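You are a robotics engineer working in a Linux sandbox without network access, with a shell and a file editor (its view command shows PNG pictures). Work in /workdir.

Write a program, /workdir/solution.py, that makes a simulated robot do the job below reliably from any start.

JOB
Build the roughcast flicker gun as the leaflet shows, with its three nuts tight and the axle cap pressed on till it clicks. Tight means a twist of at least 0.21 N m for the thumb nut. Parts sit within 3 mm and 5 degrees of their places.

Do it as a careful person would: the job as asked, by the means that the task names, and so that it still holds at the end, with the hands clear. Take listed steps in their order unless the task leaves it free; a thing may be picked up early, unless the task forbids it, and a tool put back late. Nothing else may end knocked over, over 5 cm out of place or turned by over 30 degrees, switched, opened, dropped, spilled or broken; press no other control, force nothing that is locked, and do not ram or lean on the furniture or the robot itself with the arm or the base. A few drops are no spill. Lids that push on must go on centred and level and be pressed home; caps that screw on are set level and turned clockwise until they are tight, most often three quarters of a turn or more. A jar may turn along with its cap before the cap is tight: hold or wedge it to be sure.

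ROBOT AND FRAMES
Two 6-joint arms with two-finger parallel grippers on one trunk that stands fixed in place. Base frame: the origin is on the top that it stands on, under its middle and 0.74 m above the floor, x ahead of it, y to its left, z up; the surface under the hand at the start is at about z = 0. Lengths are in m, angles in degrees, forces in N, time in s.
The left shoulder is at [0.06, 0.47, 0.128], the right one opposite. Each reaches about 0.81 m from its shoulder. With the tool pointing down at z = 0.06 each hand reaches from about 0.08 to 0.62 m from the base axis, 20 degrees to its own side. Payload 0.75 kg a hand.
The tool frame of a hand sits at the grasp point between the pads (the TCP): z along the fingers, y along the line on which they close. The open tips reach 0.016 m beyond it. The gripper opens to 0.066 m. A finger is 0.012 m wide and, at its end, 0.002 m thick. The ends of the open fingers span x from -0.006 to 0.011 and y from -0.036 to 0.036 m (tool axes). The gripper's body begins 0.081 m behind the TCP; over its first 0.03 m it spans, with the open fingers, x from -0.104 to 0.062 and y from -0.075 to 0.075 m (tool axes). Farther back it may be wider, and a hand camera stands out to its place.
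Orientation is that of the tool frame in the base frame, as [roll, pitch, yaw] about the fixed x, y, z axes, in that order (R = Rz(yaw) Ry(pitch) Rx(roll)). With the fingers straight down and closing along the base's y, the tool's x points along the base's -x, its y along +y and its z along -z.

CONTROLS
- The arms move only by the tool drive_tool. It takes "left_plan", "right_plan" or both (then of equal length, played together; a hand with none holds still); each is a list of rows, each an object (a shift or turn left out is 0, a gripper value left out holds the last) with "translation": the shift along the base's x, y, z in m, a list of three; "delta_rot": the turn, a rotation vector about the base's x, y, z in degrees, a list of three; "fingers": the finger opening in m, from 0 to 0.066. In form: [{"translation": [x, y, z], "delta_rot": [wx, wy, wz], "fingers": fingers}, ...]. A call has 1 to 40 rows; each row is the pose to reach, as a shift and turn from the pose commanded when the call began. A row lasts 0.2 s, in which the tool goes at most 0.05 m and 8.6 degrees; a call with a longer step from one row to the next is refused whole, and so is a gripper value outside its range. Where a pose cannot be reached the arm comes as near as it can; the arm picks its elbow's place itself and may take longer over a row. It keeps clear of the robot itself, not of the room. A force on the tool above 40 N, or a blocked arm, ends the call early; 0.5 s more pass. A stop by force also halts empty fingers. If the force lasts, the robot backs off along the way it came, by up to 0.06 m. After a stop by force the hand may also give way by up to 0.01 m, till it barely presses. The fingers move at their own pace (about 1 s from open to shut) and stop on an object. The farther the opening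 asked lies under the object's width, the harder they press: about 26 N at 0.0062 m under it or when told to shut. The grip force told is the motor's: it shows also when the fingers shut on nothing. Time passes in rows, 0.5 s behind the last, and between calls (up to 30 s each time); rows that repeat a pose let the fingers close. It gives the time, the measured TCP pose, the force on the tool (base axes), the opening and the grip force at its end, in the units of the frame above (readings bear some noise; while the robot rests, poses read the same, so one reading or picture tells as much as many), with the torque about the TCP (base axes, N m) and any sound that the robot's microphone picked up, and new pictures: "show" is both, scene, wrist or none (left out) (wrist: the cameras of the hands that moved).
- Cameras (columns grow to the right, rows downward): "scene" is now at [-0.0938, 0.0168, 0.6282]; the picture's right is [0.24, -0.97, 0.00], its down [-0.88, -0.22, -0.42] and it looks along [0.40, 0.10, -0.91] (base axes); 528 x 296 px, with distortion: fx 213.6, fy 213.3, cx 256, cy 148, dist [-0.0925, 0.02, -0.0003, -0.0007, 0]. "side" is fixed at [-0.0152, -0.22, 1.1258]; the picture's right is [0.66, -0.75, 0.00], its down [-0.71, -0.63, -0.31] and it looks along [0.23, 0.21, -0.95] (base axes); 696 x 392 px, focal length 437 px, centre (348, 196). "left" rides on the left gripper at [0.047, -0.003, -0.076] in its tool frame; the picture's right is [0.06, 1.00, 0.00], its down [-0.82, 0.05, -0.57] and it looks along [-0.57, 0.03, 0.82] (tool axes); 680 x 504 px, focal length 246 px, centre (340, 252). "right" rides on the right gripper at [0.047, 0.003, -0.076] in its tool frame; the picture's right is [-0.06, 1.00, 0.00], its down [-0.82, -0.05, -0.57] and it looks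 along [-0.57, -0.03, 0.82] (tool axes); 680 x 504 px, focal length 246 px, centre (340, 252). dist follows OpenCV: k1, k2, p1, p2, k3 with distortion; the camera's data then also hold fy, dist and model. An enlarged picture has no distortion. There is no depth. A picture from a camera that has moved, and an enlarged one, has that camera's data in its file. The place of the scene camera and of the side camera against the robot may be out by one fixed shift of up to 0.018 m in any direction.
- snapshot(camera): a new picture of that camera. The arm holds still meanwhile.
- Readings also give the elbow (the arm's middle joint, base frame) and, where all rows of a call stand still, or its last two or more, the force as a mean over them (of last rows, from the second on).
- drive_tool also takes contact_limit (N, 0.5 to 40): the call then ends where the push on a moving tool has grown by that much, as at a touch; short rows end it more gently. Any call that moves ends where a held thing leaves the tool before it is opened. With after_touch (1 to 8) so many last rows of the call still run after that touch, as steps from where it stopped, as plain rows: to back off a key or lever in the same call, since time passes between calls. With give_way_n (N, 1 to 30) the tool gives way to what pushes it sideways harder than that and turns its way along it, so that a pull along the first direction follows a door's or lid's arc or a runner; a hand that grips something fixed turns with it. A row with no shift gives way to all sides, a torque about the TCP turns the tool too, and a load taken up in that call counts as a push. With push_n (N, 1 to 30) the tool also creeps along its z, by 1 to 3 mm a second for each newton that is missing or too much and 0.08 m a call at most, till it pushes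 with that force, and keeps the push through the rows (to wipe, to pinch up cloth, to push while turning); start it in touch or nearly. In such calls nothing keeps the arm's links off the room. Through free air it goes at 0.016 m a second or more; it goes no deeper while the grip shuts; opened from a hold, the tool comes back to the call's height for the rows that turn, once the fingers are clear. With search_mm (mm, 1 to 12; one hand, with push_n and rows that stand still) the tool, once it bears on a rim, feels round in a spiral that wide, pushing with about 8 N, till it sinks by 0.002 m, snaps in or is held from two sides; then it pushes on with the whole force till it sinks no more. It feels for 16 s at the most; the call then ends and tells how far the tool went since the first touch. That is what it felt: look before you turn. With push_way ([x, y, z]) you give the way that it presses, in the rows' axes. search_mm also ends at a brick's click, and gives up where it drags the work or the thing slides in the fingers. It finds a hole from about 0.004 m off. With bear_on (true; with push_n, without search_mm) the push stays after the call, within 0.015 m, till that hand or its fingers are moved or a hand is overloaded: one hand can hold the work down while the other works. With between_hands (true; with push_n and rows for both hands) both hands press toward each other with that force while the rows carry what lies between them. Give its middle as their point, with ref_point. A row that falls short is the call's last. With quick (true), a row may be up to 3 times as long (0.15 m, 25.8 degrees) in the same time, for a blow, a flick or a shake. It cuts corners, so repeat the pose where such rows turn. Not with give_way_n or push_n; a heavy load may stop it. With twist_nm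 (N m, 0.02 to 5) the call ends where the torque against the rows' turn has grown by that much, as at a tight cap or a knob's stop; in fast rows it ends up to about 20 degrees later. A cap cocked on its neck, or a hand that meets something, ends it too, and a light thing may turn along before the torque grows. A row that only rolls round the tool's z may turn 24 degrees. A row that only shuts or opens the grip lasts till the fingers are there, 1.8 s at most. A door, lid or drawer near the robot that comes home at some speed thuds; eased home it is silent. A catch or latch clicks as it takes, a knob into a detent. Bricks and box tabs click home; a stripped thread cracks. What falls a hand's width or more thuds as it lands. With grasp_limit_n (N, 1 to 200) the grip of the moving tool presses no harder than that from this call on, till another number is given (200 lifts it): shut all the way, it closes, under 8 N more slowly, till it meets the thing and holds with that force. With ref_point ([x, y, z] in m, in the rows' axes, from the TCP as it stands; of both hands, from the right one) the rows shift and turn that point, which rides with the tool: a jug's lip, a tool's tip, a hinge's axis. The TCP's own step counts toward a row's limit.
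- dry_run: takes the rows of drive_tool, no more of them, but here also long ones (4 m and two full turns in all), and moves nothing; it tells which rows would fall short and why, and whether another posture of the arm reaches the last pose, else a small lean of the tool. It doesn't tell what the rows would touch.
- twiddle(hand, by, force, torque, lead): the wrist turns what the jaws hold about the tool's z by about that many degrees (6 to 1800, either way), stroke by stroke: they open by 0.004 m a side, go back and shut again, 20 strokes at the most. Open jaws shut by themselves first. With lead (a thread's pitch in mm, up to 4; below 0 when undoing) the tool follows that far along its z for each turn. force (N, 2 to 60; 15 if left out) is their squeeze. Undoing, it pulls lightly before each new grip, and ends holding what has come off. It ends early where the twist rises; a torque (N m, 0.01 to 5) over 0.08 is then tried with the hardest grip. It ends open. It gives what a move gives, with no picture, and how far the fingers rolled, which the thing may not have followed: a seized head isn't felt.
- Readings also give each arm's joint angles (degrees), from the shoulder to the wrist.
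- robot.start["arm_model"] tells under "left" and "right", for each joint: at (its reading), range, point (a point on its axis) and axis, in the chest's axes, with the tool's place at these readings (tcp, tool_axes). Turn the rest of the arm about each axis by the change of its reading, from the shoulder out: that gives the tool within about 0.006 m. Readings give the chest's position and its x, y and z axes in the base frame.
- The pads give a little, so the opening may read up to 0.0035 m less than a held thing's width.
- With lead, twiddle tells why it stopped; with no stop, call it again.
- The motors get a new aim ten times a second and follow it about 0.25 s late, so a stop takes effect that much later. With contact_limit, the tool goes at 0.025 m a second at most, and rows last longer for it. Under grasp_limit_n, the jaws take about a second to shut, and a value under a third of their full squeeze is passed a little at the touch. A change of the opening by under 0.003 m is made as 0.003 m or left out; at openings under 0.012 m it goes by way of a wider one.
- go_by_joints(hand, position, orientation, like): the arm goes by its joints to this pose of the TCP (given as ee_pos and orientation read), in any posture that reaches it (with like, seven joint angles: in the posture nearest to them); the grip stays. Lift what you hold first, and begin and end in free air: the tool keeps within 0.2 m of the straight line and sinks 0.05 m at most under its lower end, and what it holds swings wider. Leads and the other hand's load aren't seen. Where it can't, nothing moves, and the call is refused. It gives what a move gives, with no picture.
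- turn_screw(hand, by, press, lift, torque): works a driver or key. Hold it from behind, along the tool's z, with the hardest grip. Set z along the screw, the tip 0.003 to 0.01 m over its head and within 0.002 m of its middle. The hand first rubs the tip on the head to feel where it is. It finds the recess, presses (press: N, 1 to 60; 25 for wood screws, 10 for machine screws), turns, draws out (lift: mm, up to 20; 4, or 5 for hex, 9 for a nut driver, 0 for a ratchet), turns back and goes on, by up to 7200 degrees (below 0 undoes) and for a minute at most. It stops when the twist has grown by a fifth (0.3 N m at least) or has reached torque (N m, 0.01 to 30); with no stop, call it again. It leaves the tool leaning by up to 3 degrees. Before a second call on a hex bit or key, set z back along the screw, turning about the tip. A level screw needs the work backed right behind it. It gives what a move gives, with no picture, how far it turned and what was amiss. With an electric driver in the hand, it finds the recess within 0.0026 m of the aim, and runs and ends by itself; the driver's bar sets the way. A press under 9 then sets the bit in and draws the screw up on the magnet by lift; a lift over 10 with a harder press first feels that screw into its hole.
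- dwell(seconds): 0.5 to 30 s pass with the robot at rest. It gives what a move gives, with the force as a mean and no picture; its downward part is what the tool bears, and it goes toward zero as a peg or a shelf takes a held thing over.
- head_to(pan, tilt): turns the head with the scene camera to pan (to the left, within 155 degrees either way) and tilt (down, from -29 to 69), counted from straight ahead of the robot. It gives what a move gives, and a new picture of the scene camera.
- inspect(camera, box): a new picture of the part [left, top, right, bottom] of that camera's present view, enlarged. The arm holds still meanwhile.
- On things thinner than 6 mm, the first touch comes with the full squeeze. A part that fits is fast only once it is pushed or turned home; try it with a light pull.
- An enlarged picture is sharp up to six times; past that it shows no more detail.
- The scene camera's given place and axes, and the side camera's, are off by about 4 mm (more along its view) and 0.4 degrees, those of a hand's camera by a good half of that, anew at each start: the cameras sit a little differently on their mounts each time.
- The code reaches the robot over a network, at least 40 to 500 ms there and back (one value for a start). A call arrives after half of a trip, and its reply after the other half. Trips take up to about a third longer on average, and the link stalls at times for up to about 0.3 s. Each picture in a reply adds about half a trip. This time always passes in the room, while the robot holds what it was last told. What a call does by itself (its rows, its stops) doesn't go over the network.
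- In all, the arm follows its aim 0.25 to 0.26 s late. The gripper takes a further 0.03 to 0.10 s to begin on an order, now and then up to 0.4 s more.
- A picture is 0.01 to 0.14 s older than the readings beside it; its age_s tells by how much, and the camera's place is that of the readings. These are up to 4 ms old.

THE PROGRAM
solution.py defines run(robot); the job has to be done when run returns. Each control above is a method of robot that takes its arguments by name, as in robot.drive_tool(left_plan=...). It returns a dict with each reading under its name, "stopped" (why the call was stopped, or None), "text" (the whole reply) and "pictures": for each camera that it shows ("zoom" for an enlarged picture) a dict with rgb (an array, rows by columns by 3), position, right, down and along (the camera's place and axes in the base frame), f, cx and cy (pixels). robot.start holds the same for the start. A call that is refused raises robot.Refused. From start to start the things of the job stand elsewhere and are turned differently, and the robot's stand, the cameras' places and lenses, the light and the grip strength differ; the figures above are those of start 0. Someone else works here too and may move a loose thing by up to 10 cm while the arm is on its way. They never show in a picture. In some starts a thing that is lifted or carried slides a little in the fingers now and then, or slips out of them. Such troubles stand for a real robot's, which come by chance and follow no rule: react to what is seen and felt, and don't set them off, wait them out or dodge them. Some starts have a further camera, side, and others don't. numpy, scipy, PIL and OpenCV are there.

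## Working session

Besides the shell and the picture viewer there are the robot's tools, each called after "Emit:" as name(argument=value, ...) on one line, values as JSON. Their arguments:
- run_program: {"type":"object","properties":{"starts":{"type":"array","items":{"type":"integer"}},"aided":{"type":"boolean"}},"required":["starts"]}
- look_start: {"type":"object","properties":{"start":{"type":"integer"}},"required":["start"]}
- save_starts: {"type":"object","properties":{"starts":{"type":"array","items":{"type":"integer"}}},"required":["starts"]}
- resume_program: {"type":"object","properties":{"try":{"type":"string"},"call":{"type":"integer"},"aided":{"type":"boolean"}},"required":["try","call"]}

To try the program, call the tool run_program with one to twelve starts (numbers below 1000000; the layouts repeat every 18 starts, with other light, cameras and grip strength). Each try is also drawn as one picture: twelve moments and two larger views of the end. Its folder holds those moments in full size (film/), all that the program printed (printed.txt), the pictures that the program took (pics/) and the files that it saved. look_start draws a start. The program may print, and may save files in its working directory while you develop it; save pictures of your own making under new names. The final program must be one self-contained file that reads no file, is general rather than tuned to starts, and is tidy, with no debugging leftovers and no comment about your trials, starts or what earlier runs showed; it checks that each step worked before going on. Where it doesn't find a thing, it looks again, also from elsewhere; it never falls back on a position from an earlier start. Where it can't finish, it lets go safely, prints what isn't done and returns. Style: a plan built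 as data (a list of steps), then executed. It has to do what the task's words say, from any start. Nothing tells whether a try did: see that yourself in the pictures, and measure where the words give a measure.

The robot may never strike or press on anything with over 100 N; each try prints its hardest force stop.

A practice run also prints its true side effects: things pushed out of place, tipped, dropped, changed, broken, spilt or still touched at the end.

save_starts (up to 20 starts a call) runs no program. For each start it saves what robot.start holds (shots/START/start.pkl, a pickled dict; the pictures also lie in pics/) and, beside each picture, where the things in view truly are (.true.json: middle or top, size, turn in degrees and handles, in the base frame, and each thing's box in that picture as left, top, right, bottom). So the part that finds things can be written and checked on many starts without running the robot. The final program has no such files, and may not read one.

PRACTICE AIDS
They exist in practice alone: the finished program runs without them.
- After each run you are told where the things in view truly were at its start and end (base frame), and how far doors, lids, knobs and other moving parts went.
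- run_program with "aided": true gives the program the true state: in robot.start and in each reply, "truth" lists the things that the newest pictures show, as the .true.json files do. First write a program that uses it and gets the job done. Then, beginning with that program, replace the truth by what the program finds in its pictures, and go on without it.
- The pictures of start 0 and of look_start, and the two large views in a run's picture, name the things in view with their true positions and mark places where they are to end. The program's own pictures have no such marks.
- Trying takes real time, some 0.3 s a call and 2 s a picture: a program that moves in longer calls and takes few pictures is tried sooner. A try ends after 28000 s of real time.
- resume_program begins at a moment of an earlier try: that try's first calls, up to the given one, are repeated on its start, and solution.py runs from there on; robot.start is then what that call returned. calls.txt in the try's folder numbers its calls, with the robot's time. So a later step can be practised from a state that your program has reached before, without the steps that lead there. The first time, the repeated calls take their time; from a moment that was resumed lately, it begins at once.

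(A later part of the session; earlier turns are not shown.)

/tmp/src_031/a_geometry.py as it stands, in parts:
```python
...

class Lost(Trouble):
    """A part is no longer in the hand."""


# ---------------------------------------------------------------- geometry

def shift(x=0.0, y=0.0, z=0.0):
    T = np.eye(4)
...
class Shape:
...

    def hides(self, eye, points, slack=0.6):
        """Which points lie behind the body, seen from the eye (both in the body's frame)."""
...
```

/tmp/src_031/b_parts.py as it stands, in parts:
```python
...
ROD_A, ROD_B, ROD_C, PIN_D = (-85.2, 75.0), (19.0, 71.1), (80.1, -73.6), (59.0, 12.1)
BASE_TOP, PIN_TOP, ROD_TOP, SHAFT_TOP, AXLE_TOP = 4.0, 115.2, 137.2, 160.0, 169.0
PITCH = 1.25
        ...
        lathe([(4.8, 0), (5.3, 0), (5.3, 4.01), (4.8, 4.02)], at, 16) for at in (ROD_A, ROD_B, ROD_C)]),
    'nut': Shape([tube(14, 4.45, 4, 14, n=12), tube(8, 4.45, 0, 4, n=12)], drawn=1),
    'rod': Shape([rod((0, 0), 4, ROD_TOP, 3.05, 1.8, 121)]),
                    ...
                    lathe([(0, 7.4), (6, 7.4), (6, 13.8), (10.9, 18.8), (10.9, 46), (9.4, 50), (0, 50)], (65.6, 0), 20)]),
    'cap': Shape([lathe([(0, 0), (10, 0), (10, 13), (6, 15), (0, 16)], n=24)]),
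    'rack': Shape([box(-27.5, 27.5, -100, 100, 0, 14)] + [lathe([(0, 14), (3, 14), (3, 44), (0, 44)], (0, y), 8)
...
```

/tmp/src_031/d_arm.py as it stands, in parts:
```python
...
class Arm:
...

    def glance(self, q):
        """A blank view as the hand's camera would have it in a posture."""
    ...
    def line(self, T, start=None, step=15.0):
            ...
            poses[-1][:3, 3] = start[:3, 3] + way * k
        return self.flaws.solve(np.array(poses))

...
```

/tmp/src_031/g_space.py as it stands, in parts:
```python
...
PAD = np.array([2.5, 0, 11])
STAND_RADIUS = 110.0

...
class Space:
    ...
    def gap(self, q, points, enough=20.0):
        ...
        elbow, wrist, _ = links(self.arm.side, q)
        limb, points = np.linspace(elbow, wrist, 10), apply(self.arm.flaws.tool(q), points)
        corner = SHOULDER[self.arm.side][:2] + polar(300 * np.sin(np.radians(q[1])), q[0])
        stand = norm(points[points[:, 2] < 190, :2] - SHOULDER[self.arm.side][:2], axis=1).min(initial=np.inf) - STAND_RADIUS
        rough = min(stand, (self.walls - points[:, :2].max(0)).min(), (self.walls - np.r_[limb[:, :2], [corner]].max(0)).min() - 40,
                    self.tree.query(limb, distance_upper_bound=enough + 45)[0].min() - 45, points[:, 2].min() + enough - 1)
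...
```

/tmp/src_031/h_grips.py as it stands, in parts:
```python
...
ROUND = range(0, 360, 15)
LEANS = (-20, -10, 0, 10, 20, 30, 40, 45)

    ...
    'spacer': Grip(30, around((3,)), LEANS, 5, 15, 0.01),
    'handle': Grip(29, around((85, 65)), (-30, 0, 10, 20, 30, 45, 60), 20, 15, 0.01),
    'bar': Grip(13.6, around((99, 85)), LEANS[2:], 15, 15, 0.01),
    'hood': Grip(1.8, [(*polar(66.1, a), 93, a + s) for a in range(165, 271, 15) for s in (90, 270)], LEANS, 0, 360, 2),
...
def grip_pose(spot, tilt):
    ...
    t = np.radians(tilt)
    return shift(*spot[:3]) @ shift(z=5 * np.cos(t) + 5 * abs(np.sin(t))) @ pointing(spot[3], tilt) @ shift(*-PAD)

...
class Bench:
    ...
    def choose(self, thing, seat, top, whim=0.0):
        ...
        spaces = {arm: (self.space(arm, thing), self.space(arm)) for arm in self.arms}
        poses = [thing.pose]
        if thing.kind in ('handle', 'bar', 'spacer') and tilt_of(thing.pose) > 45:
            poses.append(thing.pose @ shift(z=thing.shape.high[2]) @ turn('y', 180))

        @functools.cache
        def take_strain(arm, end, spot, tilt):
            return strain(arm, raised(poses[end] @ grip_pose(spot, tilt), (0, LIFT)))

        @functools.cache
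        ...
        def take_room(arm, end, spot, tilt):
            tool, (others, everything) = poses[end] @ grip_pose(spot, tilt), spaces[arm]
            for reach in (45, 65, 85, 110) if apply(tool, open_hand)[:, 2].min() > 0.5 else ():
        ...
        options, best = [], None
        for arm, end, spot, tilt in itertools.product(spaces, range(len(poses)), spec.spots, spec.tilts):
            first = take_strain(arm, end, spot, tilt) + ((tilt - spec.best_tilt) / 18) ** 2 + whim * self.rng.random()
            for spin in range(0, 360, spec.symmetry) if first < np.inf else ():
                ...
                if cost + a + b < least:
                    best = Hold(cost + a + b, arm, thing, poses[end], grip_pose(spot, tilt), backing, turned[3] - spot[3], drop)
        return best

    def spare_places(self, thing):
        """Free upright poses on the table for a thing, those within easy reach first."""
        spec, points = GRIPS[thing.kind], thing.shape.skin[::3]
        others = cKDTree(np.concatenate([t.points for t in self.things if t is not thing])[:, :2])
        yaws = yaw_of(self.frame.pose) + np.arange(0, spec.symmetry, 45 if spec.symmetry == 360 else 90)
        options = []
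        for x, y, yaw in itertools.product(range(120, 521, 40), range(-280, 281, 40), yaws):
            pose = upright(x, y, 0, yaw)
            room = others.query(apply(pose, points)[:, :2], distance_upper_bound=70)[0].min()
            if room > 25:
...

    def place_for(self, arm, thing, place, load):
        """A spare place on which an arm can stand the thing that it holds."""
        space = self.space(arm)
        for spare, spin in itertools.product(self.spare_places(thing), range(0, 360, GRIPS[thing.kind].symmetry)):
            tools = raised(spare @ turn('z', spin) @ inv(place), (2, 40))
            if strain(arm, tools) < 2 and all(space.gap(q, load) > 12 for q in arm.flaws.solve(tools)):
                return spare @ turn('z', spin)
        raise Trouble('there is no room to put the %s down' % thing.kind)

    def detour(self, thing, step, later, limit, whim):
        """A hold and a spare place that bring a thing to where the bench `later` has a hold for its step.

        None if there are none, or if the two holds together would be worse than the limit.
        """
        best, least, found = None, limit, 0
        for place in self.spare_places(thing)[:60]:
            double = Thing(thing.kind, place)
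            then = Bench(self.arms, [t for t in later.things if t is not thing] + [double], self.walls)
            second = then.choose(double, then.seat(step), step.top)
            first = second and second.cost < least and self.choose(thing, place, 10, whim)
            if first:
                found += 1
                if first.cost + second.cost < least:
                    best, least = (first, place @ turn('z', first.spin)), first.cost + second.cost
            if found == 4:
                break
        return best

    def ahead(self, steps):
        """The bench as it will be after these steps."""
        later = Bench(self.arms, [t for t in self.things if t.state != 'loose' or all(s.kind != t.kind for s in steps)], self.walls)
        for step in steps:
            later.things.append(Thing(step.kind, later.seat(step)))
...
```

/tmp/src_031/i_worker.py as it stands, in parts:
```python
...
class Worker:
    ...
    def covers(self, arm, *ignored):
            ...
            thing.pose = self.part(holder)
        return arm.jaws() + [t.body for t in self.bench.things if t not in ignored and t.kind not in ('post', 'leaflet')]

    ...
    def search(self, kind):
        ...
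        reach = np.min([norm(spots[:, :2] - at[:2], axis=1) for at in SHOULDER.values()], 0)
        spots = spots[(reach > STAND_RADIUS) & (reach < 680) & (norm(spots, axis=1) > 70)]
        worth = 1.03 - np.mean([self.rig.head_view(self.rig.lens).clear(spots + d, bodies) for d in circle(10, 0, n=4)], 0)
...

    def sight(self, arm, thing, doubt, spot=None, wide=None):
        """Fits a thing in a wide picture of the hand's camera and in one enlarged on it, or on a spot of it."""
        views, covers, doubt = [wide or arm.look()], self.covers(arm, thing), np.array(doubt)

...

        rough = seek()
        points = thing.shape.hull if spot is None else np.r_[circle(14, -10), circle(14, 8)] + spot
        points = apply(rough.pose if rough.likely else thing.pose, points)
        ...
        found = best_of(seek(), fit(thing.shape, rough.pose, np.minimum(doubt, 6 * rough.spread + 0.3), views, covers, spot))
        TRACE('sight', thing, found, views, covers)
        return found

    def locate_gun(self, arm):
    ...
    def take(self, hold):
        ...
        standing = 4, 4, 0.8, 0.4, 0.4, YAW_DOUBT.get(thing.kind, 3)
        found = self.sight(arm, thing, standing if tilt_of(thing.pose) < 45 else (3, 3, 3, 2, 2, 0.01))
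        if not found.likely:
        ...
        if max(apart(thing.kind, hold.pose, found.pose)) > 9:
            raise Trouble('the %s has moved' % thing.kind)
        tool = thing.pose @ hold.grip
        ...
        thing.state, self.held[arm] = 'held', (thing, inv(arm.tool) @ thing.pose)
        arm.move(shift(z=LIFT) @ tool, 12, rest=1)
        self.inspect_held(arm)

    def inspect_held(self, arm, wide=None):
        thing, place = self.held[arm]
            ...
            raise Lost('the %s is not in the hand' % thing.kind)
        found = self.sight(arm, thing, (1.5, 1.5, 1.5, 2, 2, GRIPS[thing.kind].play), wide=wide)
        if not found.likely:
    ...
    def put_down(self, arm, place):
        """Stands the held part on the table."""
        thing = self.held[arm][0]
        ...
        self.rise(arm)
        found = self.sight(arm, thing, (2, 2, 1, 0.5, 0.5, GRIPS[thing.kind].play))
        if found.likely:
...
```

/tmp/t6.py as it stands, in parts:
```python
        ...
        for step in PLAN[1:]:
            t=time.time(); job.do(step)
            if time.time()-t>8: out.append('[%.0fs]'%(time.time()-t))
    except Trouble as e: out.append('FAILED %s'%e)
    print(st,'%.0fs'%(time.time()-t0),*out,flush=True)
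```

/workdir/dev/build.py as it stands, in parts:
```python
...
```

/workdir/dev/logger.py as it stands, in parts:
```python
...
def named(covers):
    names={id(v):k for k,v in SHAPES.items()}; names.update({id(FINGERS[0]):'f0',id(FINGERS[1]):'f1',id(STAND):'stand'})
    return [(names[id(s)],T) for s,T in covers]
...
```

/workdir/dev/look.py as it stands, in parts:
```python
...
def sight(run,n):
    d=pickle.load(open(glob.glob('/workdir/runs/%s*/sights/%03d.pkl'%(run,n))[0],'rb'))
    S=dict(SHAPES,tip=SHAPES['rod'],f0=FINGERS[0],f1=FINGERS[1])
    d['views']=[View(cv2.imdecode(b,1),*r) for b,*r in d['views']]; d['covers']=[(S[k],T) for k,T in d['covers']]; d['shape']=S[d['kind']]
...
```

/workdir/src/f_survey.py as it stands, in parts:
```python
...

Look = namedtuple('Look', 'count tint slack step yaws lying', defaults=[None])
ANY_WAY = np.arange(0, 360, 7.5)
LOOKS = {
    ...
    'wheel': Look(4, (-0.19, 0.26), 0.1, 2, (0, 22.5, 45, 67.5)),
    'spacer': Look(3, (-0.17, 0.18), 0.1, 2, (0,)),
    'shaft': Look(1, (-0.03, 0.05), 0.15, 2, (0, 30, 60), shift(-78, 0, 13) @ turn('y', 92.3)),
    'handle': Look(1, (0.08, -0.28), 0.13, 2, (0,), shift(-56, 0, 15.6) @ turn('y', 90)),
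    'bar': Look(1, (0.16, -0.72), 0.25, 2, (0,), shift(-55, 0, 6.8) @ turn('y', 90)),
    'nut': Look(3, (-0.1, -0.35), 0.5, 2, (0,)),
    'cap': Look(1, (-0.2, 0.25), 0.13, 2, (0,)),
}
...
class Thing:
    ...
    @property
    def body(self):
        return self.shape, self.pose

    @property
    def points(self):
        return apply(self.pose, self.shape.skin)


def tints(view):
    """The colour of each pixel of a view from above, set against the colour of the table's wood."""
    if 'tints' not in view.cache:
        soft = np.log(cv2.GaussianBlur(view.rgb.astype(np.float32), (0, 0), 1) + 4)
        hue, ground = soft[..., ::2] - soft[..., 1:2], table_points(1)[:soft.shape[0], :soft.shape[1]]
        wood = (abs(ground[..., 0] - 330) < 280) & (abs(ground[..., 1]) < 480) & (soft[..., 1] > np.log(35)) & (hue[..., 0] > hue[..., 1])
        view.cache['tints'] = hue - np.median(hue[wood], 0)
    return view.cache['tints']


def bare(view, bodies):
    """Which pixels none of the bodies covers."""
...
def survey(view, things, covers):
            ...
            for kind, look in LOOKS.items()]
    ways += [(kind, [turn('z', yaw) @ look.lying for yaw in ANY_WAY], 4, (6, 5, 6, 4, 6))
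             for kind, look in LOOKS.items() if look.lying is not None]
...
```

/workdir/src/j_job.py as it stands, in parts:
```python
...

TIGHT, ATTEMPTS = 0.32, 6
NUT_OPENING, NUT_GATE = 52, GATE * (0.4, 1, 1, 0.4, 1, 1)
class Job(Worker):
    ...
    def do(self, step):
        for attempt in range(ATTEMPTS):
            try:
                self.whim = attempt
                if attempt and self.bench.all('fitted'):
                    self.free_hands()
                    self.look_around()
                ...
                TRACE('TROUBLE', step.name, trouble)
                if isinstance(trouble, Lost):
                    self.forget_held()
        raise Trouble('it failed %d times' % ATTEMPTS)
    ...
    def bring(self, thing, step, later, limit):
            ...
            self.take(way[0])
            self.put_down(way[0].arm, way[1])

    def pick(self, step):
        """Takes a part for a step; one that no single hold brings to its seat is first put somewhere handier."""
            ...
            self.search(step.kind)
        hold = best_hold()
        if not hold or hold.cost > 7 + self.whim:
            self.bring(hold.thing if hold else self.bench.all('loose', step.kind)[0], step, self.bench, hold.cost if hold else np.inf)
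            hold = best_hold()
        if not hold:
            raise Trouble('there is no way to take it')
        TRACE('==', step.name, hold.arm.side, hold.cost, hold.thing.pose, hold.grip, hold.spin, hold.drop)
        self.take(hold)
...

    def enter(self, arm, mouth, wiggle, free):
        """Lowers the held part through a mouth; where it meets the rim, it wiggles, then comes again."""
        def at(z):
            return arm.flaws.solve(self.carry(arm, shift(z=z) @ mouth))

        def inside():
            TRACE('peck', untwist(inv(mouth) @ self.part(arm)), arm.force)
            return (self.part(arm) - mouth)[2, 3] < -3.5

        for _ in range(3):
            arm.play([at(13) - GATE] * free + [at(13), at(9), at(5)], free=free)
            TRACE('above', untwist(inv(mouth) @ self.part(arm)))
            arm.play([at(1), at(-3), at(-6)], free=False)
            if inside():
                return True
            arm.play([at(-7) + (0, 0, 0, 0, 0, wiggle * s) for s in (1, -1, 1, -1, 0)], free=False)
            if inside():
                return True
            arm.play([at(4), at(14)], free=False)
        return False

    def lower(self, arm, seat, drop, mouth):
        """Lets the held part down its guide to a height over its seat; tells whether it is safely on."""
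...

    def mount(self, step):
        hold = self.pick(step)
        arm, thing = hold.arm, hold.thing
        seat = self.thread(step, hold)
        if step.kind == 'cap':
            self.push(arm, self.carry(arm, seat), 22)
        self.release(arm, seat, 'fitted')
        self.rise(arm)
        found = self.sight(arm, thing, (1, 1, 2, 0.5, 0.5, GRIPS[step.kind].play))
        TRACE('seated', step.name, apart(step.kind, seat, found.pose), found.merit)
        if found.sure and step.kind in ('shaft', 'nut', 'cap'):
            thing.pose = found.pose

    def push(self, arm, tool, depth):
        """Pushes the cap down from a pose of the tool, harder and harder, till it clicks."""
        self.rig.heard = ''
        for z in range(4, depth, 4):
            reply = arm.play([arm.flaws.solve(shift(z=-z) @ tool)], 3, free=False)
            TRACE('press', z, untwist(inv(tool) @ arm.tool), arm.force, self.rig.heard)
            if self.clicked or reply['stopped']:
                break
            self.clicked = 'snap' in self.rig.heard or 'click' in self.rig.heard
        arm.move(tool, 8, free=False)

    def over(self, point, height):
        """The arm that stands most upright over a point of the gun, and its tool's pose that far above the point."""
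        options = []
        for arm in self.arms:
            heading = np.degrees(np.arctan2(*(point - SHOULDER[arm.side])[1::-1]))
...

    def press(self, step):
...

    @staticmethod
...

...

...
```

```bash
cd /workdir; python3 - <<'E'
import re
def sub(f,a,b):
    s=open('src/'+f).read(); assert s.count(a)==1,(f,a,s.count(a)); open('src/'+f,'w').write(s.replace(a,b))
sub('a_geometry.py','''class Lost(Trouble):
    """A part is no longer in the hand."""
''','''class Lost(Trouble):
    """A part is no longer in the hand."""


class Moved(Trouble):
    """A part is seen to lie otherwise than was thought."""
''')
sub('a_geometry.py','''    def hides(self, eye''','''    def bottom(self, T):
        return apply(T, self.hull)[:, 2].min()

    def hides(self, eye''')
sub('b_parts.py',"BASE_TOP, PIN_TOP, ROD_TOP, SHAFT_TOP, AXLE_TOP = 4.0, 115.2, 137.2, 160.0, 169.0","BASE_TOP, PIN_TOP, THREAD_END, ROD_TOP, SHAFT_TOP, AXLE_TOP = 4.0, 115.2, 117.0, 137.2, 160.0, 169.0")
sub('b_parts.py',"Shape([tube(14, 4.45, 4, 14, n=12), tube(8, 4.45, 0, 4, n=12)], drawn=1)","Shape([lathe([(4.45, 0), (8, 0), (8, 4), (14, 4), (14, 14), (4.45, 14)], n=12)])")
sub('b_parts.py',"lathe([(0, 0), (10, 0), (10, 13), (6, 15), (0, 16)], n=24)","lathe([(0, 12), (4, 12), (4, 0), (10, 0), (10, 13), (6, 15), (0, 16)], n=24)")
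sub('b_parts.py',"STAND = ","LIMB = Shape([box(-38, 38, -38, 38, -30, 330)])\nSTAND = ")
sub('d_arm.py','''    def glance(self, q):''','''    def body(self):
        """The fingers, the palm and the forearm, with their poses."""
        forearm = shift(*links(self.side, self.q)[0]) @ turn('z', self.q[0]) @ turn('y', self.q[1] + self.q[2])
        return self.jaws() + [(PALM, self.tool), (LIMB, forearm)]

    def glance(self, q):''')

sub('f_survey.py',"Look = namedtuple('Look', 'count tint slack step yaws lying', defaults=[None])\nANY_WAY = np.arange(0, 360, 7.5)",
"Look = namedtuple('Look', 'count tint slack step yaws lying', defaults=[None])\nANY_WAY, ON_SIDE = np.arange(0, 360, 7.5), turn('y', 90)")
sub('f_survey.py',"'spacer': Look(3, (-0.17, 0.18), 0.1, 2, (0,)),","'spacer': Look(3, (-0.17, 0.18), 0.1, 2, (0,), shift(-6, 0, 15) @ ON_SIDE),")
sub('f_survey.py',"shift(-78, 0, 13) @ turn('y', 92.3)","shift(-78, 0, 13) @ ON_SIDE @ turn('y', 2.3)")
sub('f_survey.py',"shift(-56, 0, 15.6) @ turn('y', 90)","shift(-56, 0, 15.6) @ ON_SIDE")
sub('f_survey.py',"shift(-55, 0, 6.8) @ turn('y', 90)","shift(-55, 0, 6.8) @ ON_SIDE")
sub('f_survey.py',"'nut': Look(3, (-0.1, -0.35), 0.5, 2, (0,)),","'nut': Look(3, (-0.1, -0.35), 0.5, 2, (0,), shift(-7, 0, 13.5) @ ON_SIDE @ turn('z', 15)),")
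sub('f_survey.py',"'cap': Look(1, (-0.2, 0.25), 0.13, 2, (0,)),","'cap': Look(1, (-0.2, 0.25), 0.13, 2, (0,), shift(-7, 0, 10) @ ON_SIDE),")
sub('f_survey.py','''        return apply(self.pose, self.shape.skin)
''','''        return apply(self.pose, self.shape.skin)

    @property
    def fallen(self):
        return tilt_of(self.pose) > 45

    def tumbles(self):
        """The ways in which a small part may rest at its place; they are hard to tell apart from afar."""
        if self.kind not in ('spacer', 'nut', 'cap'):
            return []
        rests = [np.eye(4), shift(z=self.shape.high[2]) @ turn('x', 180)]
        rests += [turn('z', yaw) @ LOOKS[self.kind].lying for yaw in range(0, 360, 30)]
        return [shift(*apply(self.pose, self.shape.middle)[:2], self.shape.bottom(self.pose)) @ rest for rest in rests]
''')
sub('f_survey.py',"ways += [(kind, [turn('z', yaw) @ look.lying for yaw in ANY_WAY], 4, (6, 5, 6, 4, 6))","ways += [(kind, [turn('z', yaw) @ look.lying for yaw in ANY_WAY[::1 if SHAPES[kind].radius > 30 else 3]], 3, (0.5, 4, 4, 6, 0.5))")

sub('g_space.py','''        limb, points = np.linspace(elbow, wrist, 10), apply(self.arm.flaws.tool(q), points)
''','''        tool, radius = self.arm.flaws.tool(q), np.where(abs(points[:, 0]) > 36, STAND_RADIUS, GUARD_RADIUS)
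        limb, points = np.linspace(elbow, wrist, 10), apply(tool, points)
''')
sub('g_space.py','''        stand = norm(points[points[:, 2] < 190, :2] - SHOULDER[self.arm.side][:2], axis=1).min(initial=np.inf) - STAND_RADIUS
        rough = min(stand, (''','''        stand = (norm(points[:, :2] - SHOULDER[self.arm.side][:2], axis=1) - radius)[points[:, 2] < 190].min(initial=np.inf)
        rough = min(stand, PALM.bottom(tool) - 2, (''')
sub('g_space.py',"STAND_RADIUS = 110.0","STAND_RADIUS, GUARD_RADIUS = 82.0, 108.0")

sub('h_grips.py',"LEANS = (-20, -10, 0, 10, 20, 30, 40, 45)","LEANS = (-30, -20, -10, 0, 10, 20, 30, 40, 45)\nSTEEP = (-130, -90, -60, -40, 50, 60, 75, 90, 140)")
sub('h_grips.py',"(-30, 0, 10, 20, 30, 45, 60), 20","(0, 10, 20, 30, 45), 20")
sub('h_grips.py',"LEANS[2:], 15","LEANS[3:], 15")
sub('h_grips.py',"shift(z=5 * np.cos(t) + 5 * abs(np.sin(t)))","shift(z=5 * abs(np.cos(t)) + 5 * abs(np.sin(t)))")
sub('h_grips.py','''        poses = [thing.pose]
        if thing.kind in ('handle', 'bar', 'spacer') and tilt_of(thing.pose) > 45:
            poses.append(thing.pose @ shift(z=thing.shape.high[2]) @ turn('y', 180))

        @functools.cache
        def take_strain(arm, end, spot, tilt):
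            return strain(arm, raised(poses[end] @ grip_pose(spot, tilt), (0, LIFT)))
''','''        poses, tilts, leeway = [thing.pose], spec.tilts, 18
        if thing.fallen:
            tilts, leeway = STEEP, 18 if top > PIN_TOP else 60
            if thing.kind in ('handle', 'bar', 'spacer'):
                poses.append(thing.pose @ shift(z=thing.shape.high[2]) @ turn('x', 180))

        def grip(end, spot, tilt):
            """The tool in the part's frame, drawn back as far as the fingertips would else scrape the table."""
            T = grip_pose(spot, tilt)
            return T @ shift(z=-np.clip(1.3 * (2.5 - FINGERS[0].bottom(poses[end] @ T)), 0, 7))

        def take_strain(arm, end, spot, tilt):
            tool = poses[end] @ grip_pose(spot, tilt)
            return strain(arm, raised(tool, (0, LIFT))) if tilt_of(tool) > 115 else np.inf
''')
sub('h_grips.py',"tool, (others, everything) = poses[end] @ grip_pose(spot, tilt), spaces[arm]","tool, (others, everything) = poses[end] @ grip(end, spot, tilt), spaces[arm]")
sub('h_grips.py',"spec.spots, spec.tilts):\n            first = take_strain(arm, end, spot, tilt) + ((tilt - spec.best_tilt) / 18) ** 2","spec.spots, tilts):\n            first = take_strain(arm, end, spot, tilt) + ((tilt - spec.best_tilt) / leeway) ** 2")
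sub('h_grips.py',"poses[end], grip_pose(spot, tilt), backing","poses[end], grip(end, spot, tilt), backing")
sub('h_grips.py','''    def spare_places(self, thing):
        """Free upright poses on the table for a thing, those within easy reach first."""''','''    def spare_places(self, thing, lying=False):
        """Free poses on the table for a thing, those within easy reach first."""''')
sub('h_grips.py','''        yaws = yaw_of(self.frame.pose) + np.arange(0, spec.symmetry, 45 if spec.symmetry == 360 else 90)
        options = []
        for x, y, yaw in itertools.product(range(120, 521, 40), range(-280, 281, 40), yaws):
            pose = upright(x, y, 0, yaw)
''','''        yaws = yaw_of(self.frame.pose) + (np.arange(0, 360, 45) if lying or spec.symmetry == 360 else np.zeros(1))
        options = []
        for x, y, yaw in itertools.product(range(120, 521, 40), range(-280, 281, 40), yaws):
            pose = upright(x, y, 0, yaw) @ (LOOKS[thing.kind].lying if lying else np.eye(4))
''')
s=open('src/h_grips.py').read()
a=s.index('    def place_for('); b=s.index('    def ahead(')
s=s[:a]+'''    def place_for(self, arm, thing, place, load):
        """A spare place on which an arm can stand the thing that it holds, or else lay it."""
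        space = self.space(arm)
        for lying in (False, True)[:1 if LOOKS[thing.kind].lying is None else 2]:
            for spare, spin in itertools.product(self.spare_places(thing, lying), range(0, 360, GRIPS[thing.kind].symmetry)):
                tools = raised(spare @ turn('z', spin) @ inv(place), (2, 40))
                if strain(arm, tools) < 2 and all(space.gap(q, load) > 8 for q in arm.flaws.solve(tools)):
                    return spare @ turn('z', spin)
        raise Trouble('there is no room to put the %s down' % thing.kind)

    def detour(self, thing, step, later, limit, whim):
        """A hold and a spare place that bring a thing to where the bench `later` has a hold for its step.

        None if there are none, or if the two holds together would be worse than the limit.
        """
        best, least = None, limit
        for lying in (False, True)[:1 + thing.fallen]:
            found = 0
            for place in self.spare_places(thing, lying)[:60]:
                double = Thing(thing.kind, place)
                then = Bench(self.arms, [t for t in later.things if t is not thing] + [double], self.walls)
                second = then.choose(double, then.seat(step), step.top)
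                first = second and second.cost < least and self.choose(thing, place, place[2, 3] + 10, whim)
                if first:
                    found += 1
                    if first.cost + second.cost < least:
                        best, least = (first, place @ turn('z', first.spin)), first.cost + second.cost
                if found == 4:
                    break
        return best

'''+s[b:]
open('src/h_grips.py','w').write(s)

sub('i_worker.py',"return arm.jaws() + [t.body for t in self.bench.things if t not in ignored","return arm.body() + [t.body for t in self.bench.things if t not in ignored")
sub('i_worker.py',"(reach > STAND_RADIUS)","(reach > GUARD_RADIUS)")
sub('i_worker.py','''    def sight(self, arm, thing, doubt, spot=None, wide=None):
        """Fits a thing in a wide picture of the hand's camera and in one enlarged on it, or on a spot of it."""
''','''    def sight(self, arm, thing, doubt, spot=None, wide=None, rivals=()):
        """Fits a thing in a wide picture of the hand's camera and in one enlarged on it, or on a spot of it.

        Rivals are other poses that it may have. What is loose has to rest on the table.
        """
''')
sub('i_worker.py','''        rough = seek()
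''','''        def rating(found):
            return found.merit - 0.15 * (thing.state == 'loose') * abs(thing.shape.bottom(found.pose) - thing.shape.bottom(thing.pose))

        rough = seek()
''')
sub('i_worker.py','''        TRACE('sight', thing, found, views, covers)
        return found
''','''        for pose in rivals if thing.state == 'loose' or not found.sure else ():
            for spread in (3, 3, 3, 6, 6, doubt[5]), (1, 1, 1, 1.5, 1.5, doubt[5] / 2):
                other = fit(thing.shape, pose, spread, views, covers)
                pose = other.pose
            if other.sure and rating(other) > rating(found) + 0.08:
                found = other
        TRACE('sight', thing, found, views, covers)
        return found
''')
sub('i_worker.py',"found = self.sight(arm, thing, standing if tilt_of(thing.pose) < 45 else (3, 3, 3, 2, 2, 0.01))",
"found = self.sight(arm, thing, (3, 3, 3, 2, 2, standing[5]) if thing.fallen else standing, rivals=thing.tumbles())")
sub('i_worker.py',"raise Trouble('the %s has moved' % thing.kind)","raise Moved('the %s has moved' % thing.kind)")
sub('i_worker.py','''        arm.move(shift(z=LIFT) @ tool, 12, rest=1)
''','''        arm.move(shift(z=LIFT) @ tool, 12, rest=1)
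        if thing.shape.bottom(hold.pose) > 20:
            self.rise(arm)
''')
sub('i_worker.py',"        found = self.sight(arm, thing, (1.5, 1.5, 1.5, 2, 2, GRIPS[thing.kind].play), wide=wide)",
'''        pads = arm.tool @ shift(*PAD)
        swung = [pads @ turn('y', angle) @ shift(*-PAD) @ place for angle in range(-48, 49, 12)]
        found = self.sight(arm, thing, (1.5, 1.5, 1.5, 2, 2, GRIPS[thing.kind].play), wide=wide, rivals=swung)''')
sub('i_worker.py','''        """Stands the held part on the table."""''','''        """Puts the held part on the table."""''')
sub('i_worker.py',"found = self.sight(arm, thing, (2, 2, 1, 0.5, 0.5, GRIPS[thing.kind].play))","found = self.sight(arm, thing, (2, 2, 1, 0.5, 0.5, GRIPS[thing.kind].play), rivals=thing.tumbles())")

sub('j_job.py',"TIGHT, ATTEMPTS = 0.32, 6","TIGHT, ATTEMPTS = 0.32, 8")
sub('j_job.py','''        for attempt in range(ATTEMPTS):
            try:
                self.whim = attempt
                if attempt and self.bench.all('fitted'):
''','''        upset = False
        for attempt in range(ATTEMPTS):
            try:
                self.whim = attempt
                if upset and self.bench.all('fitted'):
''')
sub('j_job.py','''                if isinstance(trouble, Lost):
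''','''                upset = not isinstance(trouble, Moved)
                if isinstance(trouble, Lost):
''')
sub('j_job.py','''            self.put_down(way[0].arm, way[1])
''','''            self.put_down(way[0].arm, way[1])
        return bool(way)
''')
sub('j_job.py','''        hold = best_hold()
        if not hold or hold.cost > 7 + self.whim:
            self.bring(hold.thing if hold else self.bench.all('loose', step.kind)[0], step, self.bench, hold.cost if hold else np.inf)
            hold = best_hold()
''','''        hold = best_hold()
        for _ in range(3):
            thing, cost = (hold.thing, hold.cost) if hold else (self.bench.all('loose', step.kind)[0], np.inf)
            if cost < 7 + self.whim or not self.bring(thing, step, self.bench, cost):
                break
            hold = best_hold()
''')
s=open('src/j_job.py').read()
a=s.index('    def enter('); b=s.index('    def lower(')
s=s[:a]+'''    def enter(self, arm, mouth, wiggle, free):
        """Lowers the held part through a mouth. Where it meets the rim it wiggles; what is on its guide is stirred too."""
        def at(z, aside=(0, 0), roll=0):
            return arm.flaws.solve(self.carry(arm, shift(*aside, z) @ mouth)) + (0, 0, 0, 0, 0, wiggle * roll)

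        ways = [[at(1), at(-3), at(-6)], [at(-7, roll=s) for s in (1, -1, 1, -1, 0)]]
        for radius in () if free else (3, 4, 5):
            ways.append([at(-6, polar(radius, 45 * k), (-1) ** k) for k in range(9)] + [at(-7)])
        for _ in range(3):
            arm.play([at(13) - GATE] * free + [at(13), at(9), at(5)], free=free)
            TRACE('above', untwist(inv(mouth) @ self.part(arm)))
            for way in ways:
                arm.play(way, free=False)
                TRACE('peck', untwist(inv(mouth) @ self.part(arm)), arm.force)
                if (self.part(arm) - mouth)[2, 3] < -3.5 - (not free):
                    return True
            arm.play([at(4), at(14)], free=False)
        return False

'''+s[b:]
a=s.index('    def mount('); b=s.index('    def push(')
s=s[:a]+'''    def mount(self, step):
        hold = self.pick(step)
        arm, thing = hold.arm, hold.thing
        try:
            seat, placed = self.thread(step, hold), True
        except Lost:
            seat, placed = self.bench.seat(step, hold.spin), False
        if placed and step.kind == 'cap':
            self.push(arm, self.carry(arm, seat), 22)
        self.release(arm, seat, 'fitted')
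        self.rise(arm)
        self.check_seat(step, arm, thing, placed)

    def check_seat(self, step, arm, thing, placed):
        """Sees that a part is on its seat. One that was placed there and cannot be made out must not turn up elsewhere."""
        seat, hanging = thing.pose, raised(thing.pose, np.arange(12, step.top - step.seat, 10))
        found = self.sight(arm, thing, (1, 1, 2, 0.5, 0.5, GRIPS[step.kind].play), rivals=hanging)
        miss = (found.pose - seat)[:3, 3]
        TRACE('seated', step.name, apart(step.kind, seat, found.pose), found.merit)
        if found.likely and norm(miss) < 6:
            if found.sure and step.kind in ('shaft', 'nut', 'cap'):
                thing.pose = found.pose
        elif found.sure and miss[2] > 6:
            thing.pose, thing.state = found.pose, 'loose'
            raise Trouble('the %s hangs above its seat' % step.kind)
        else:
            self.bench.things.remove(thing)
            self.look_around()
            if not placed or sum(t.kind == step.kind for t in self.bench.things) == LOOKS[step.kind].count:
                raise Trouble('the %s is not on its seat' % step.kind)
            self.bench.things.append(thing)

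'''+s[b:]
open('src/j_job.py','w').write(s)
sub('j_job.py','''                height, start = nut.pose[2, 3] - step.seat, arm.q[5]
                near, stalled, last = height < 1.8 * PITCH, last - height < 0.3 * PITCH, height
                reply = arm.roll(165 - arm.goal[5], 8.5 if near else 23.5, twist_nm=0.16 if near else 0.35)
                nut.pose = nut.pose @ turn('z', start - arm.q[5])
                TRACE('stroke', arm.q[5], arm.torque, arm.width, arm.force, bool(reply['stopped']))
                if not reply['stopped'] and not stalled:
                    idle.append(arm.torque)
                elif near and self.tighten(arm, nut, np.median(idle or [0.1])):
                    return
''','''                height, usual = nut.pose[2, 3] - step.seat, np.median(idle or [0.1])
                near, stalled, last = height < 1.8 * PITCH, last - height < 0.3 * PITCH, height
                if self.stroke(arm, nut, near, usual) and not stalled:
                    idle.append(arm.torque)
                elif near and self.tighten(arm, nut, usual):
                    return
''')
sub('j_job.py','''    def tighten(self, arm, nut, idle):''','''    @staticmethod
    def stroke(arm, nut, near, idle):
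        """Turns the wrist to its end, bit by bit near the nut's seat; tells whether the nut ran freely."""
        for end in range(-110, 166, 55) if near else [165]:
            start = arm.q[5]
            reply = arm.roll(end - arm.goal[5], 8.5 if near else 23.5, twist_nm=0.16 if near else 0.35)
            nut.pose = nut.pose @ turn('z', start - arm.q[5])
            TRACE('stroke', arm.q[5], arm.torque, arm.width, arm.force, bool(reply['stopped']))
            if abs(arm.width - GRIPS['nut'].width) > 4.5:
                raise Trouble('the nut slid out of the fingers')
            if reply['stopped'] or arm.torque > idle + 0.16:
                return False
        return True

    def tighten(self, arm, nut, idle):''')
sub('j_job.py',"ROD_A, 4, 'frame', ROD_TOP, [ROD_TOP]),","ROD_A, 4, 'frame', ROD_TOP, [ROD_TOP, THREAD_END]),")
sub('j_job.py',"AXLE_TOP, [ROD_TOP], wiggle=1.2),","AXLE_TOP, [ROD_TOP, THREAD_END], wiggle=1.2),")
E
sed -i "s/id(STAND):'stand'/id(STAND):'stand',id(PALM):'palm',id(LIMB):'limb'/" dev/logger.py
sed -i "s/f1=FINGERS\[1\])/f1=FINGERS[1],palm=PALM,limb=LIMB,stand=STAND)/" dev/look.py
python3 dev/build.py dev/full.py; for s in "18 19 20 21 22 23 24 25 26" "27 28 29 30 31 32 33 34 35"; do (timeout 570 python3 /tmp/t6.py $s > "/tmp/dry_${s:0:2}.txt" 2>&1 &) ; done; sleep 560; cat /tmp/dry_18.txt /tmp/dry_27.txt | cut -c1-420
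```

```text
18 66s shL0.2 whL2.8 [17s] spR2.4 whL1.6 spR1.7 whL0.5 spR1.3 whR1.3 haL0.1 baL0.2 hoR3.3 plL0.2 nuL0.3 nuL0.7 nuR0.3 crL4.3 caR1.4
19 72s (detour crank inf (left 1.96 <120.0 80.0 0.0 y-88.5 t0.0>)) [21s] shL0.5 [9s] whL2.7 spL2.8 whL1.6 spR1.8 whL0.5 spR1.7 whR2.2 haL0.0 baL1.4 hoR4.0 plL0.2 nuL0.0 nuL2.2 nuR0.1 crL0.2 caR2.6
20 65s shL0.4 whL2.8 spR2.8 [10s] whL1.6 spR1.8 whR1.3 spL1.2 whR1.3 haL0.0 baL1.1 hoR3.7 plL0.3 nuL0.0 nuR1.3 nuR0.5 crL3.5 caR1.3
21 57s (detour crank inf (left 0.95 <160.0 0.0 0.0 y-39.8 t0.0>)) [13s] shL0.4 whL2.8 spR2.4 whL1.6 spR1.8 whL0.4 spR2.8 whR1.3 haL0.5 baL1.3 hoR3.2 plL0.2 nuL0.0 nuR1.3 nuR1.1 crL0.4 caR1.3
22 52s shL0.4 whL2.7 spR3.0 whR2.0 spR1.9 whR1.1 spR2.7 whL1.0 haL0.0 baL1.1 hoR3.8 plL0.2 nuL0.0 nuL1.2 nuL0.4 crR3.0 caR1.3
23 67s (detour crank inf (left 2.65 <160.0 -40.0 0.0 y-130.0 t0.0>)) [14s] shL0.4 whL2.7 spR3.5 whL1.6 spR2.5 whL1.1 spR2.1 whR2.6 [12s] haL0.0 baL1.1 hoR3.9 plL0.2 nuL0.0 nuL1.4 nuR0.6 crL0.1 caL1.3
24 75s (detour crank 7.54 (left 2.66 <200.0 -40.0 0.0 y-82.0 t0.0>)) [21s] shL0.3 whL2.7 spR2.9 whL1.6 spR1.8 whR1.0 spR1.5 whL1.0 haL0.0 baL1.0 hoR3.6 plL0.2 nuL0.0 nuL1.5 nuR1.9 crL2.1 caR1.3
25 72s shL0.2 whL2.7 [9s] spL2.4 whL1.5 spR1.6 whR1.0 spR0.7 whR1.0 haL1.4 baL0.3 hoR2.6 plL0.2 nuL0.8 nuR1.3 nuR3.0 crL3.3 S (detour cap right <340.0 -80.0 215.0 y104.3 t170.0>) S (detour cap left <580.0 240.0 215.0 y-73.9 t155.0>) S (detour cap right <580.0 -240.0 215.0 y73.9 t155.0>) caR0.9 [9s]
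27 77s (detour crank 5.86 (left 0.28 <160.0 -40.0 0.0 y-129.9 t0.0>)) [8s] shL0.4 whL2.8 [15s] spL2.7 whL1.6 spR6.4 whL0.4 spR5.5 whR6.4 haL1.5 [8s] baL0.2 hoL6.1 plL0.2 nuL0.0 nuL0.3 nuL0.3 crL0.1 caR6.8
28 59s shL0.3 whL2.8 [9s] spL2.3 whR1.8 spR1.7 whL1.0 spR1.2 whR1.2 haL0.5 baL1.0 hoR3.1 plL0.5 nuL0.1 nuL1.6 nuR2.7 crL0.4 caR1.4
29 69s shL0.3 whL2.8 [12s] spL2.8 whL1.6 spR5.9 whL0.5 spR5.0 whL2.0 haL5.2 [10s] baL0.1 (detour hood 8.26 (right 0.23 <200.0 -120.0 0.0 y-85.9 t0.0>)) hoL0.7 [11s] plL0.2 nuL0.0 nuL0.3 nuL0.3 crL0.7 caR6.1
30 49s shL0.4 whL2.7 [12s] spR6.8 whL1.6 spR5.9 whL0.4 spR5.1 whL2.1 haL0.1 baL0.2 hoL3.7 plL0.2 nuL0.1 nuL0.0 nuL0.1 crL1.9 caR5.9
handle: limits [-77.35  36.36  71.32  20.98 128.03  23.67]
handle: limits [-77.35  36.36  71.32  20.98 128.03  23.67]
handle: limits [-77.35  36.36  71.32  20.98 128.03  23.67]
handle: limits [-77.35  36.36  71.32  20.98 128.03  23.67]
handle: limits [-77.35  36.36  71.32  20.98 128.03  23.67]
handle: limits [-77.35  36.36  71.32  20.98 128.03  23.67]
handle: limits [-77.35  36.36  71.32  20.98 128.03  23.67]
handle: limits [-77.35  36.36  71.32  20.98 128.03  23.67]
31 136s (detour crank inf (left 2.80 <160.0 -80.0 0.0 y-127.2 t0.0>)) [9s] shL0.4 [8s] whL2.8 spR3.6 whL2.3 spR2.9 whL1.6 spR2.7 whR3.1 (detour handle 8.14 (left 2.48 <200.0 160.0 0.0 y52.8 t0.0>)) FAILED it failed 8 times
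32 71s (detour crank 6.63 (left 1.78 <160.0 80.0 0.0 y-137.0 t0.0>)) [14s] shL0.4 [9s] whL2.7 spR2.5 whL1.6 spR1.6 whR1.2 spR1.3 whR1.6 haL0.0 baL1.2 hoR3.6 plL0.2 nuL0.0 nuR1.5 nuR1.8 crL0.2 caR2.1
33 57s (detour crank 8.78 (left 3.81 <120.0 0.0 0.0 y-84.1 t0.0>)) [11s] shL0.3 whL2.8 spL2.5 whR2.3 spR1.4 whR1.4 spR1.5 whL1.2 haL0.0 baL1.1 hoR3.5 plL0.2 nuL0.1 nuL1.4 nuR1.2 crL0.9 caR1.9
```

```bash
cd /workdir; cat /tmp/dry_18.txt | tail -n +9 | cut -c1-300; python3 - <<'E'
import pickle
d=pickle.load(open('runs/031_start26/log.pkl','rb'))[0]
print([j['range'] for j in d['arm_model']['left']['joints']] if 'joints' in d['arm_model']['left'] else d['arm_model']['left'])
E
cat > /tmp/t9.py <<'E'
src=open('/tmp/t6.py').read().replace("job.do(step)","getattr(job,step.action)(step)").replace("except Trouble as e: out.append('FAILED %s'%e)","except Trouble as e: out.append('FAILED %s'%e); traceback.print_exc()")
exec(src)
E
(timeout 300 python3 /tmp/t9.py 31 > /tmp/o31 2>&1 &) ; timeout 300 python3 /tmp/t9.py 26 2>&1 | cut -c1-400 | tail -22; cat /tmp/o31 | cut -c1-300
```

```text
{'at': [37.09, -3.5, 0.0, 72.74, 0.04, 111.93, 36.98], 'range': [[-175.0, 175.0], [-104.0, 70.0], [0.0, 0.0], [2.0, 178.0], [-175.0, 175.0], [-105.0, 126.0], [-175.0, 175.0]], 'point': [[0.06, 0.47, -0.048], [0.06, 0.47, 0.0], [0.06, 0.47, 0.0], [0.0928, 0.4452, 0.3031], [0.242, 0.3324, 0.374], [0.3166, 0.276, 0.4095], [0.3148, 0.2773, 0.3047]], 'axis': [[0.0, 0.0, -1.0], [0.6031, 0.7977, 0.0], [0.0, 0.0, 0.0], [0.6031, 0.7977, 0.0], [-0.7459, 0.5639, -0.3545], [0.6033, 0.7975, -0.0006], [0.0166, -0.0118, 0.9998]], 'slides': [False, False, False, False, False, False, False], 'tcp': [0.3133, 0.2784, 0.2098], 'tool_axes': [[-0.9999, 0.0012, 0.0158], [0.0014, 0.9999, 0.0118], [-0.0158, 0.0118, -0.9998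]]}
26 72s (detour crank inf (left 3.50 <200.0 0.0 0.0 y-92.7 t0.0>)) [17s] shL0.5 whL2.8 spR3.0 whR2.3 spR1.8 [9s] whR1.4 spR4.8 whL1.3 haL0.0 baL1.6 hoR3.6 plL0.2 nuL0.1 nuL1.5 nuR0.1 crR1.4 caR1.7
```

```bash
sleep 20; cat /tmp/o31 | cut -c1-330
```

```text
(no output)
```

```bash
cd /workdir; sleep 45; cat /tmp/o31 | cut -c1-330; pgrep -af t9.py
```

```text
Traceback (most recent call last):
  File "<string>", line 24, in <module>
  File "/workdir/src/j_job.py", line 163, in mount
    hold = self.pick(step)
  File "/workdir/src/j_job.py", line 72, in pick
    if cost < 7 + self.whim or not self.bring(thing, step, self.bench, cost):
                                   ~~~~~~~~~~^^^^^^^^^^^^^^^^^^^^^^^^^^^^^^^
  File "/workdir/src/j_job.py", line 56, in bring
    self.put_down(way[0].arm, way[1])
    ~~~~~~~~~~~~~^^^^^^^^^^^^^^^^^^^^
  File "/workdir/src/i_worker.py", line 210, in put_down
    self.rise(arm)
    ~~~~~~~~~^^^^^
  File "/workdir/src/i_worker.py", line 61, in rise
    arm.move(goal, 15, free=False, rest=1)
    ~~~~~~~~^^^^^^^^^^^^^^^^^^^^^^^^^^^^^^
  File "/workdir/src/d_arm.py", line 243, in move
    return self.play(self.line(T, step=max(pace, 5)), pace, **options)
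           ~~~~~~~~~^^^^^^^^^^^^^^^^^^^^^^^^^^^^^^^^^^^^^^^^^^^^^^^^^^
  File "<string>", line 12, in play
Trouble: limits [-77.35  36.36  71.32  20.98 128.03  23.67]
31 117s (detour crank inf (left 2.80 <160.0 -80.0 0.0 y-127.2 t0.0>)) [11s] shL0.4 [9s] whL2.8 spR3.6 whL2.3 spR2.9 whL1.6 spR2.7 whR3.1 (detour handle 8.14 (left 2.48 <200.0 160.0 0.0 y52.8 t0.0>)) FAILED limits [-77.35  36.36  71.32  20.98 128.03  23.67]
```

```bash
cd /workdir; python3 - <<'E'
def sub(f,a,b):
    s=open('src/'+f).read(); assert s.count(a)==1,(f,a,s.count(a)); open('src/'+f,'w').write(s.replace(a,b))
sub('d_arm.py',"return self.flaws.solve(np.array(poses))","return np.clip(self.flaws.solve(np.array(poses)), JOINT_LOW + 1.5, JOINT_HIGH - 1.5)")
sub('h_grips.py',"best, least = None, limit\n","best, least = None, limit - 1.5\n")
sub('h_grips.py',"would be worse than the limit.","would be no better than one that costs `limit`.")
E
python3 dev/build.py dev/full.py; (timeout 400 python3 /tmp/t9.py 34 35 > /tmp/o34 2>&1 &); timeout 400 python3 /tmp/t9.py 31 | cut -c1-330; sleep 15; cut -c1-330 /tmp/o34
```

```text
31 141s (detour crank inf (left 2.80 <160.0 -80.0 0.0 y-127.2 t0.0>)) [11s] shL0.4 [9s] whL2.8 spR3.6 whL2.3 spR2.9 whL1.6 spR2.7 whR3.1 (detour handle 8.14 (left 2.48 <200.0 160.0 0.0 y52.8 t0.0>)) haL0.0 [88s] baL1.5 hoR4.4 plL0.2 nuL0.0 nuL1.4 nuR0.5 crL0.1 caR2.7
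34 59s shL0.4 whL2.8 spR2.6 whR1.7 spR1.6 whL0.9 spR1.6 whR1.2 haL0.0 baL1.1 (detour hood inf (right 1.42 <160.0 160.0 0.0 y133.7 t0.0>)) hoL0.8 [12s] plL0.2 nuL0.6 nuR1.4 nuR0.6 crR3.1 caR1.8
35 52s shL0.5 whL2.8 [9s] spR2.5 whR2.0 spR1.8 whR1.3 spR2.6 whL1.1 haL0.0 baL1.1 hoR3.6 plL0.2 nuL0.0 nuL1.6 nuR0.0 crL4.3 caR1.9
```

```bash
cd /workdir; python3 - <<'E'
def sub(f,a,b):
    s=open('src/'+f).read(); assert s.count(a)==1,(f,a,s.count(a)); open('src/'+f,'w').write(s.replace(a,b))
sub('h_grips.py',"""            found = 0
            for place in self.spare_places(thing, lying)[:60]:""","""            found = 0
            for place in () if best else self.spare_places(thing, lying)[:60]:""")
E
python3 dev/build.py dev/full.py
```

```text
(no output)
```

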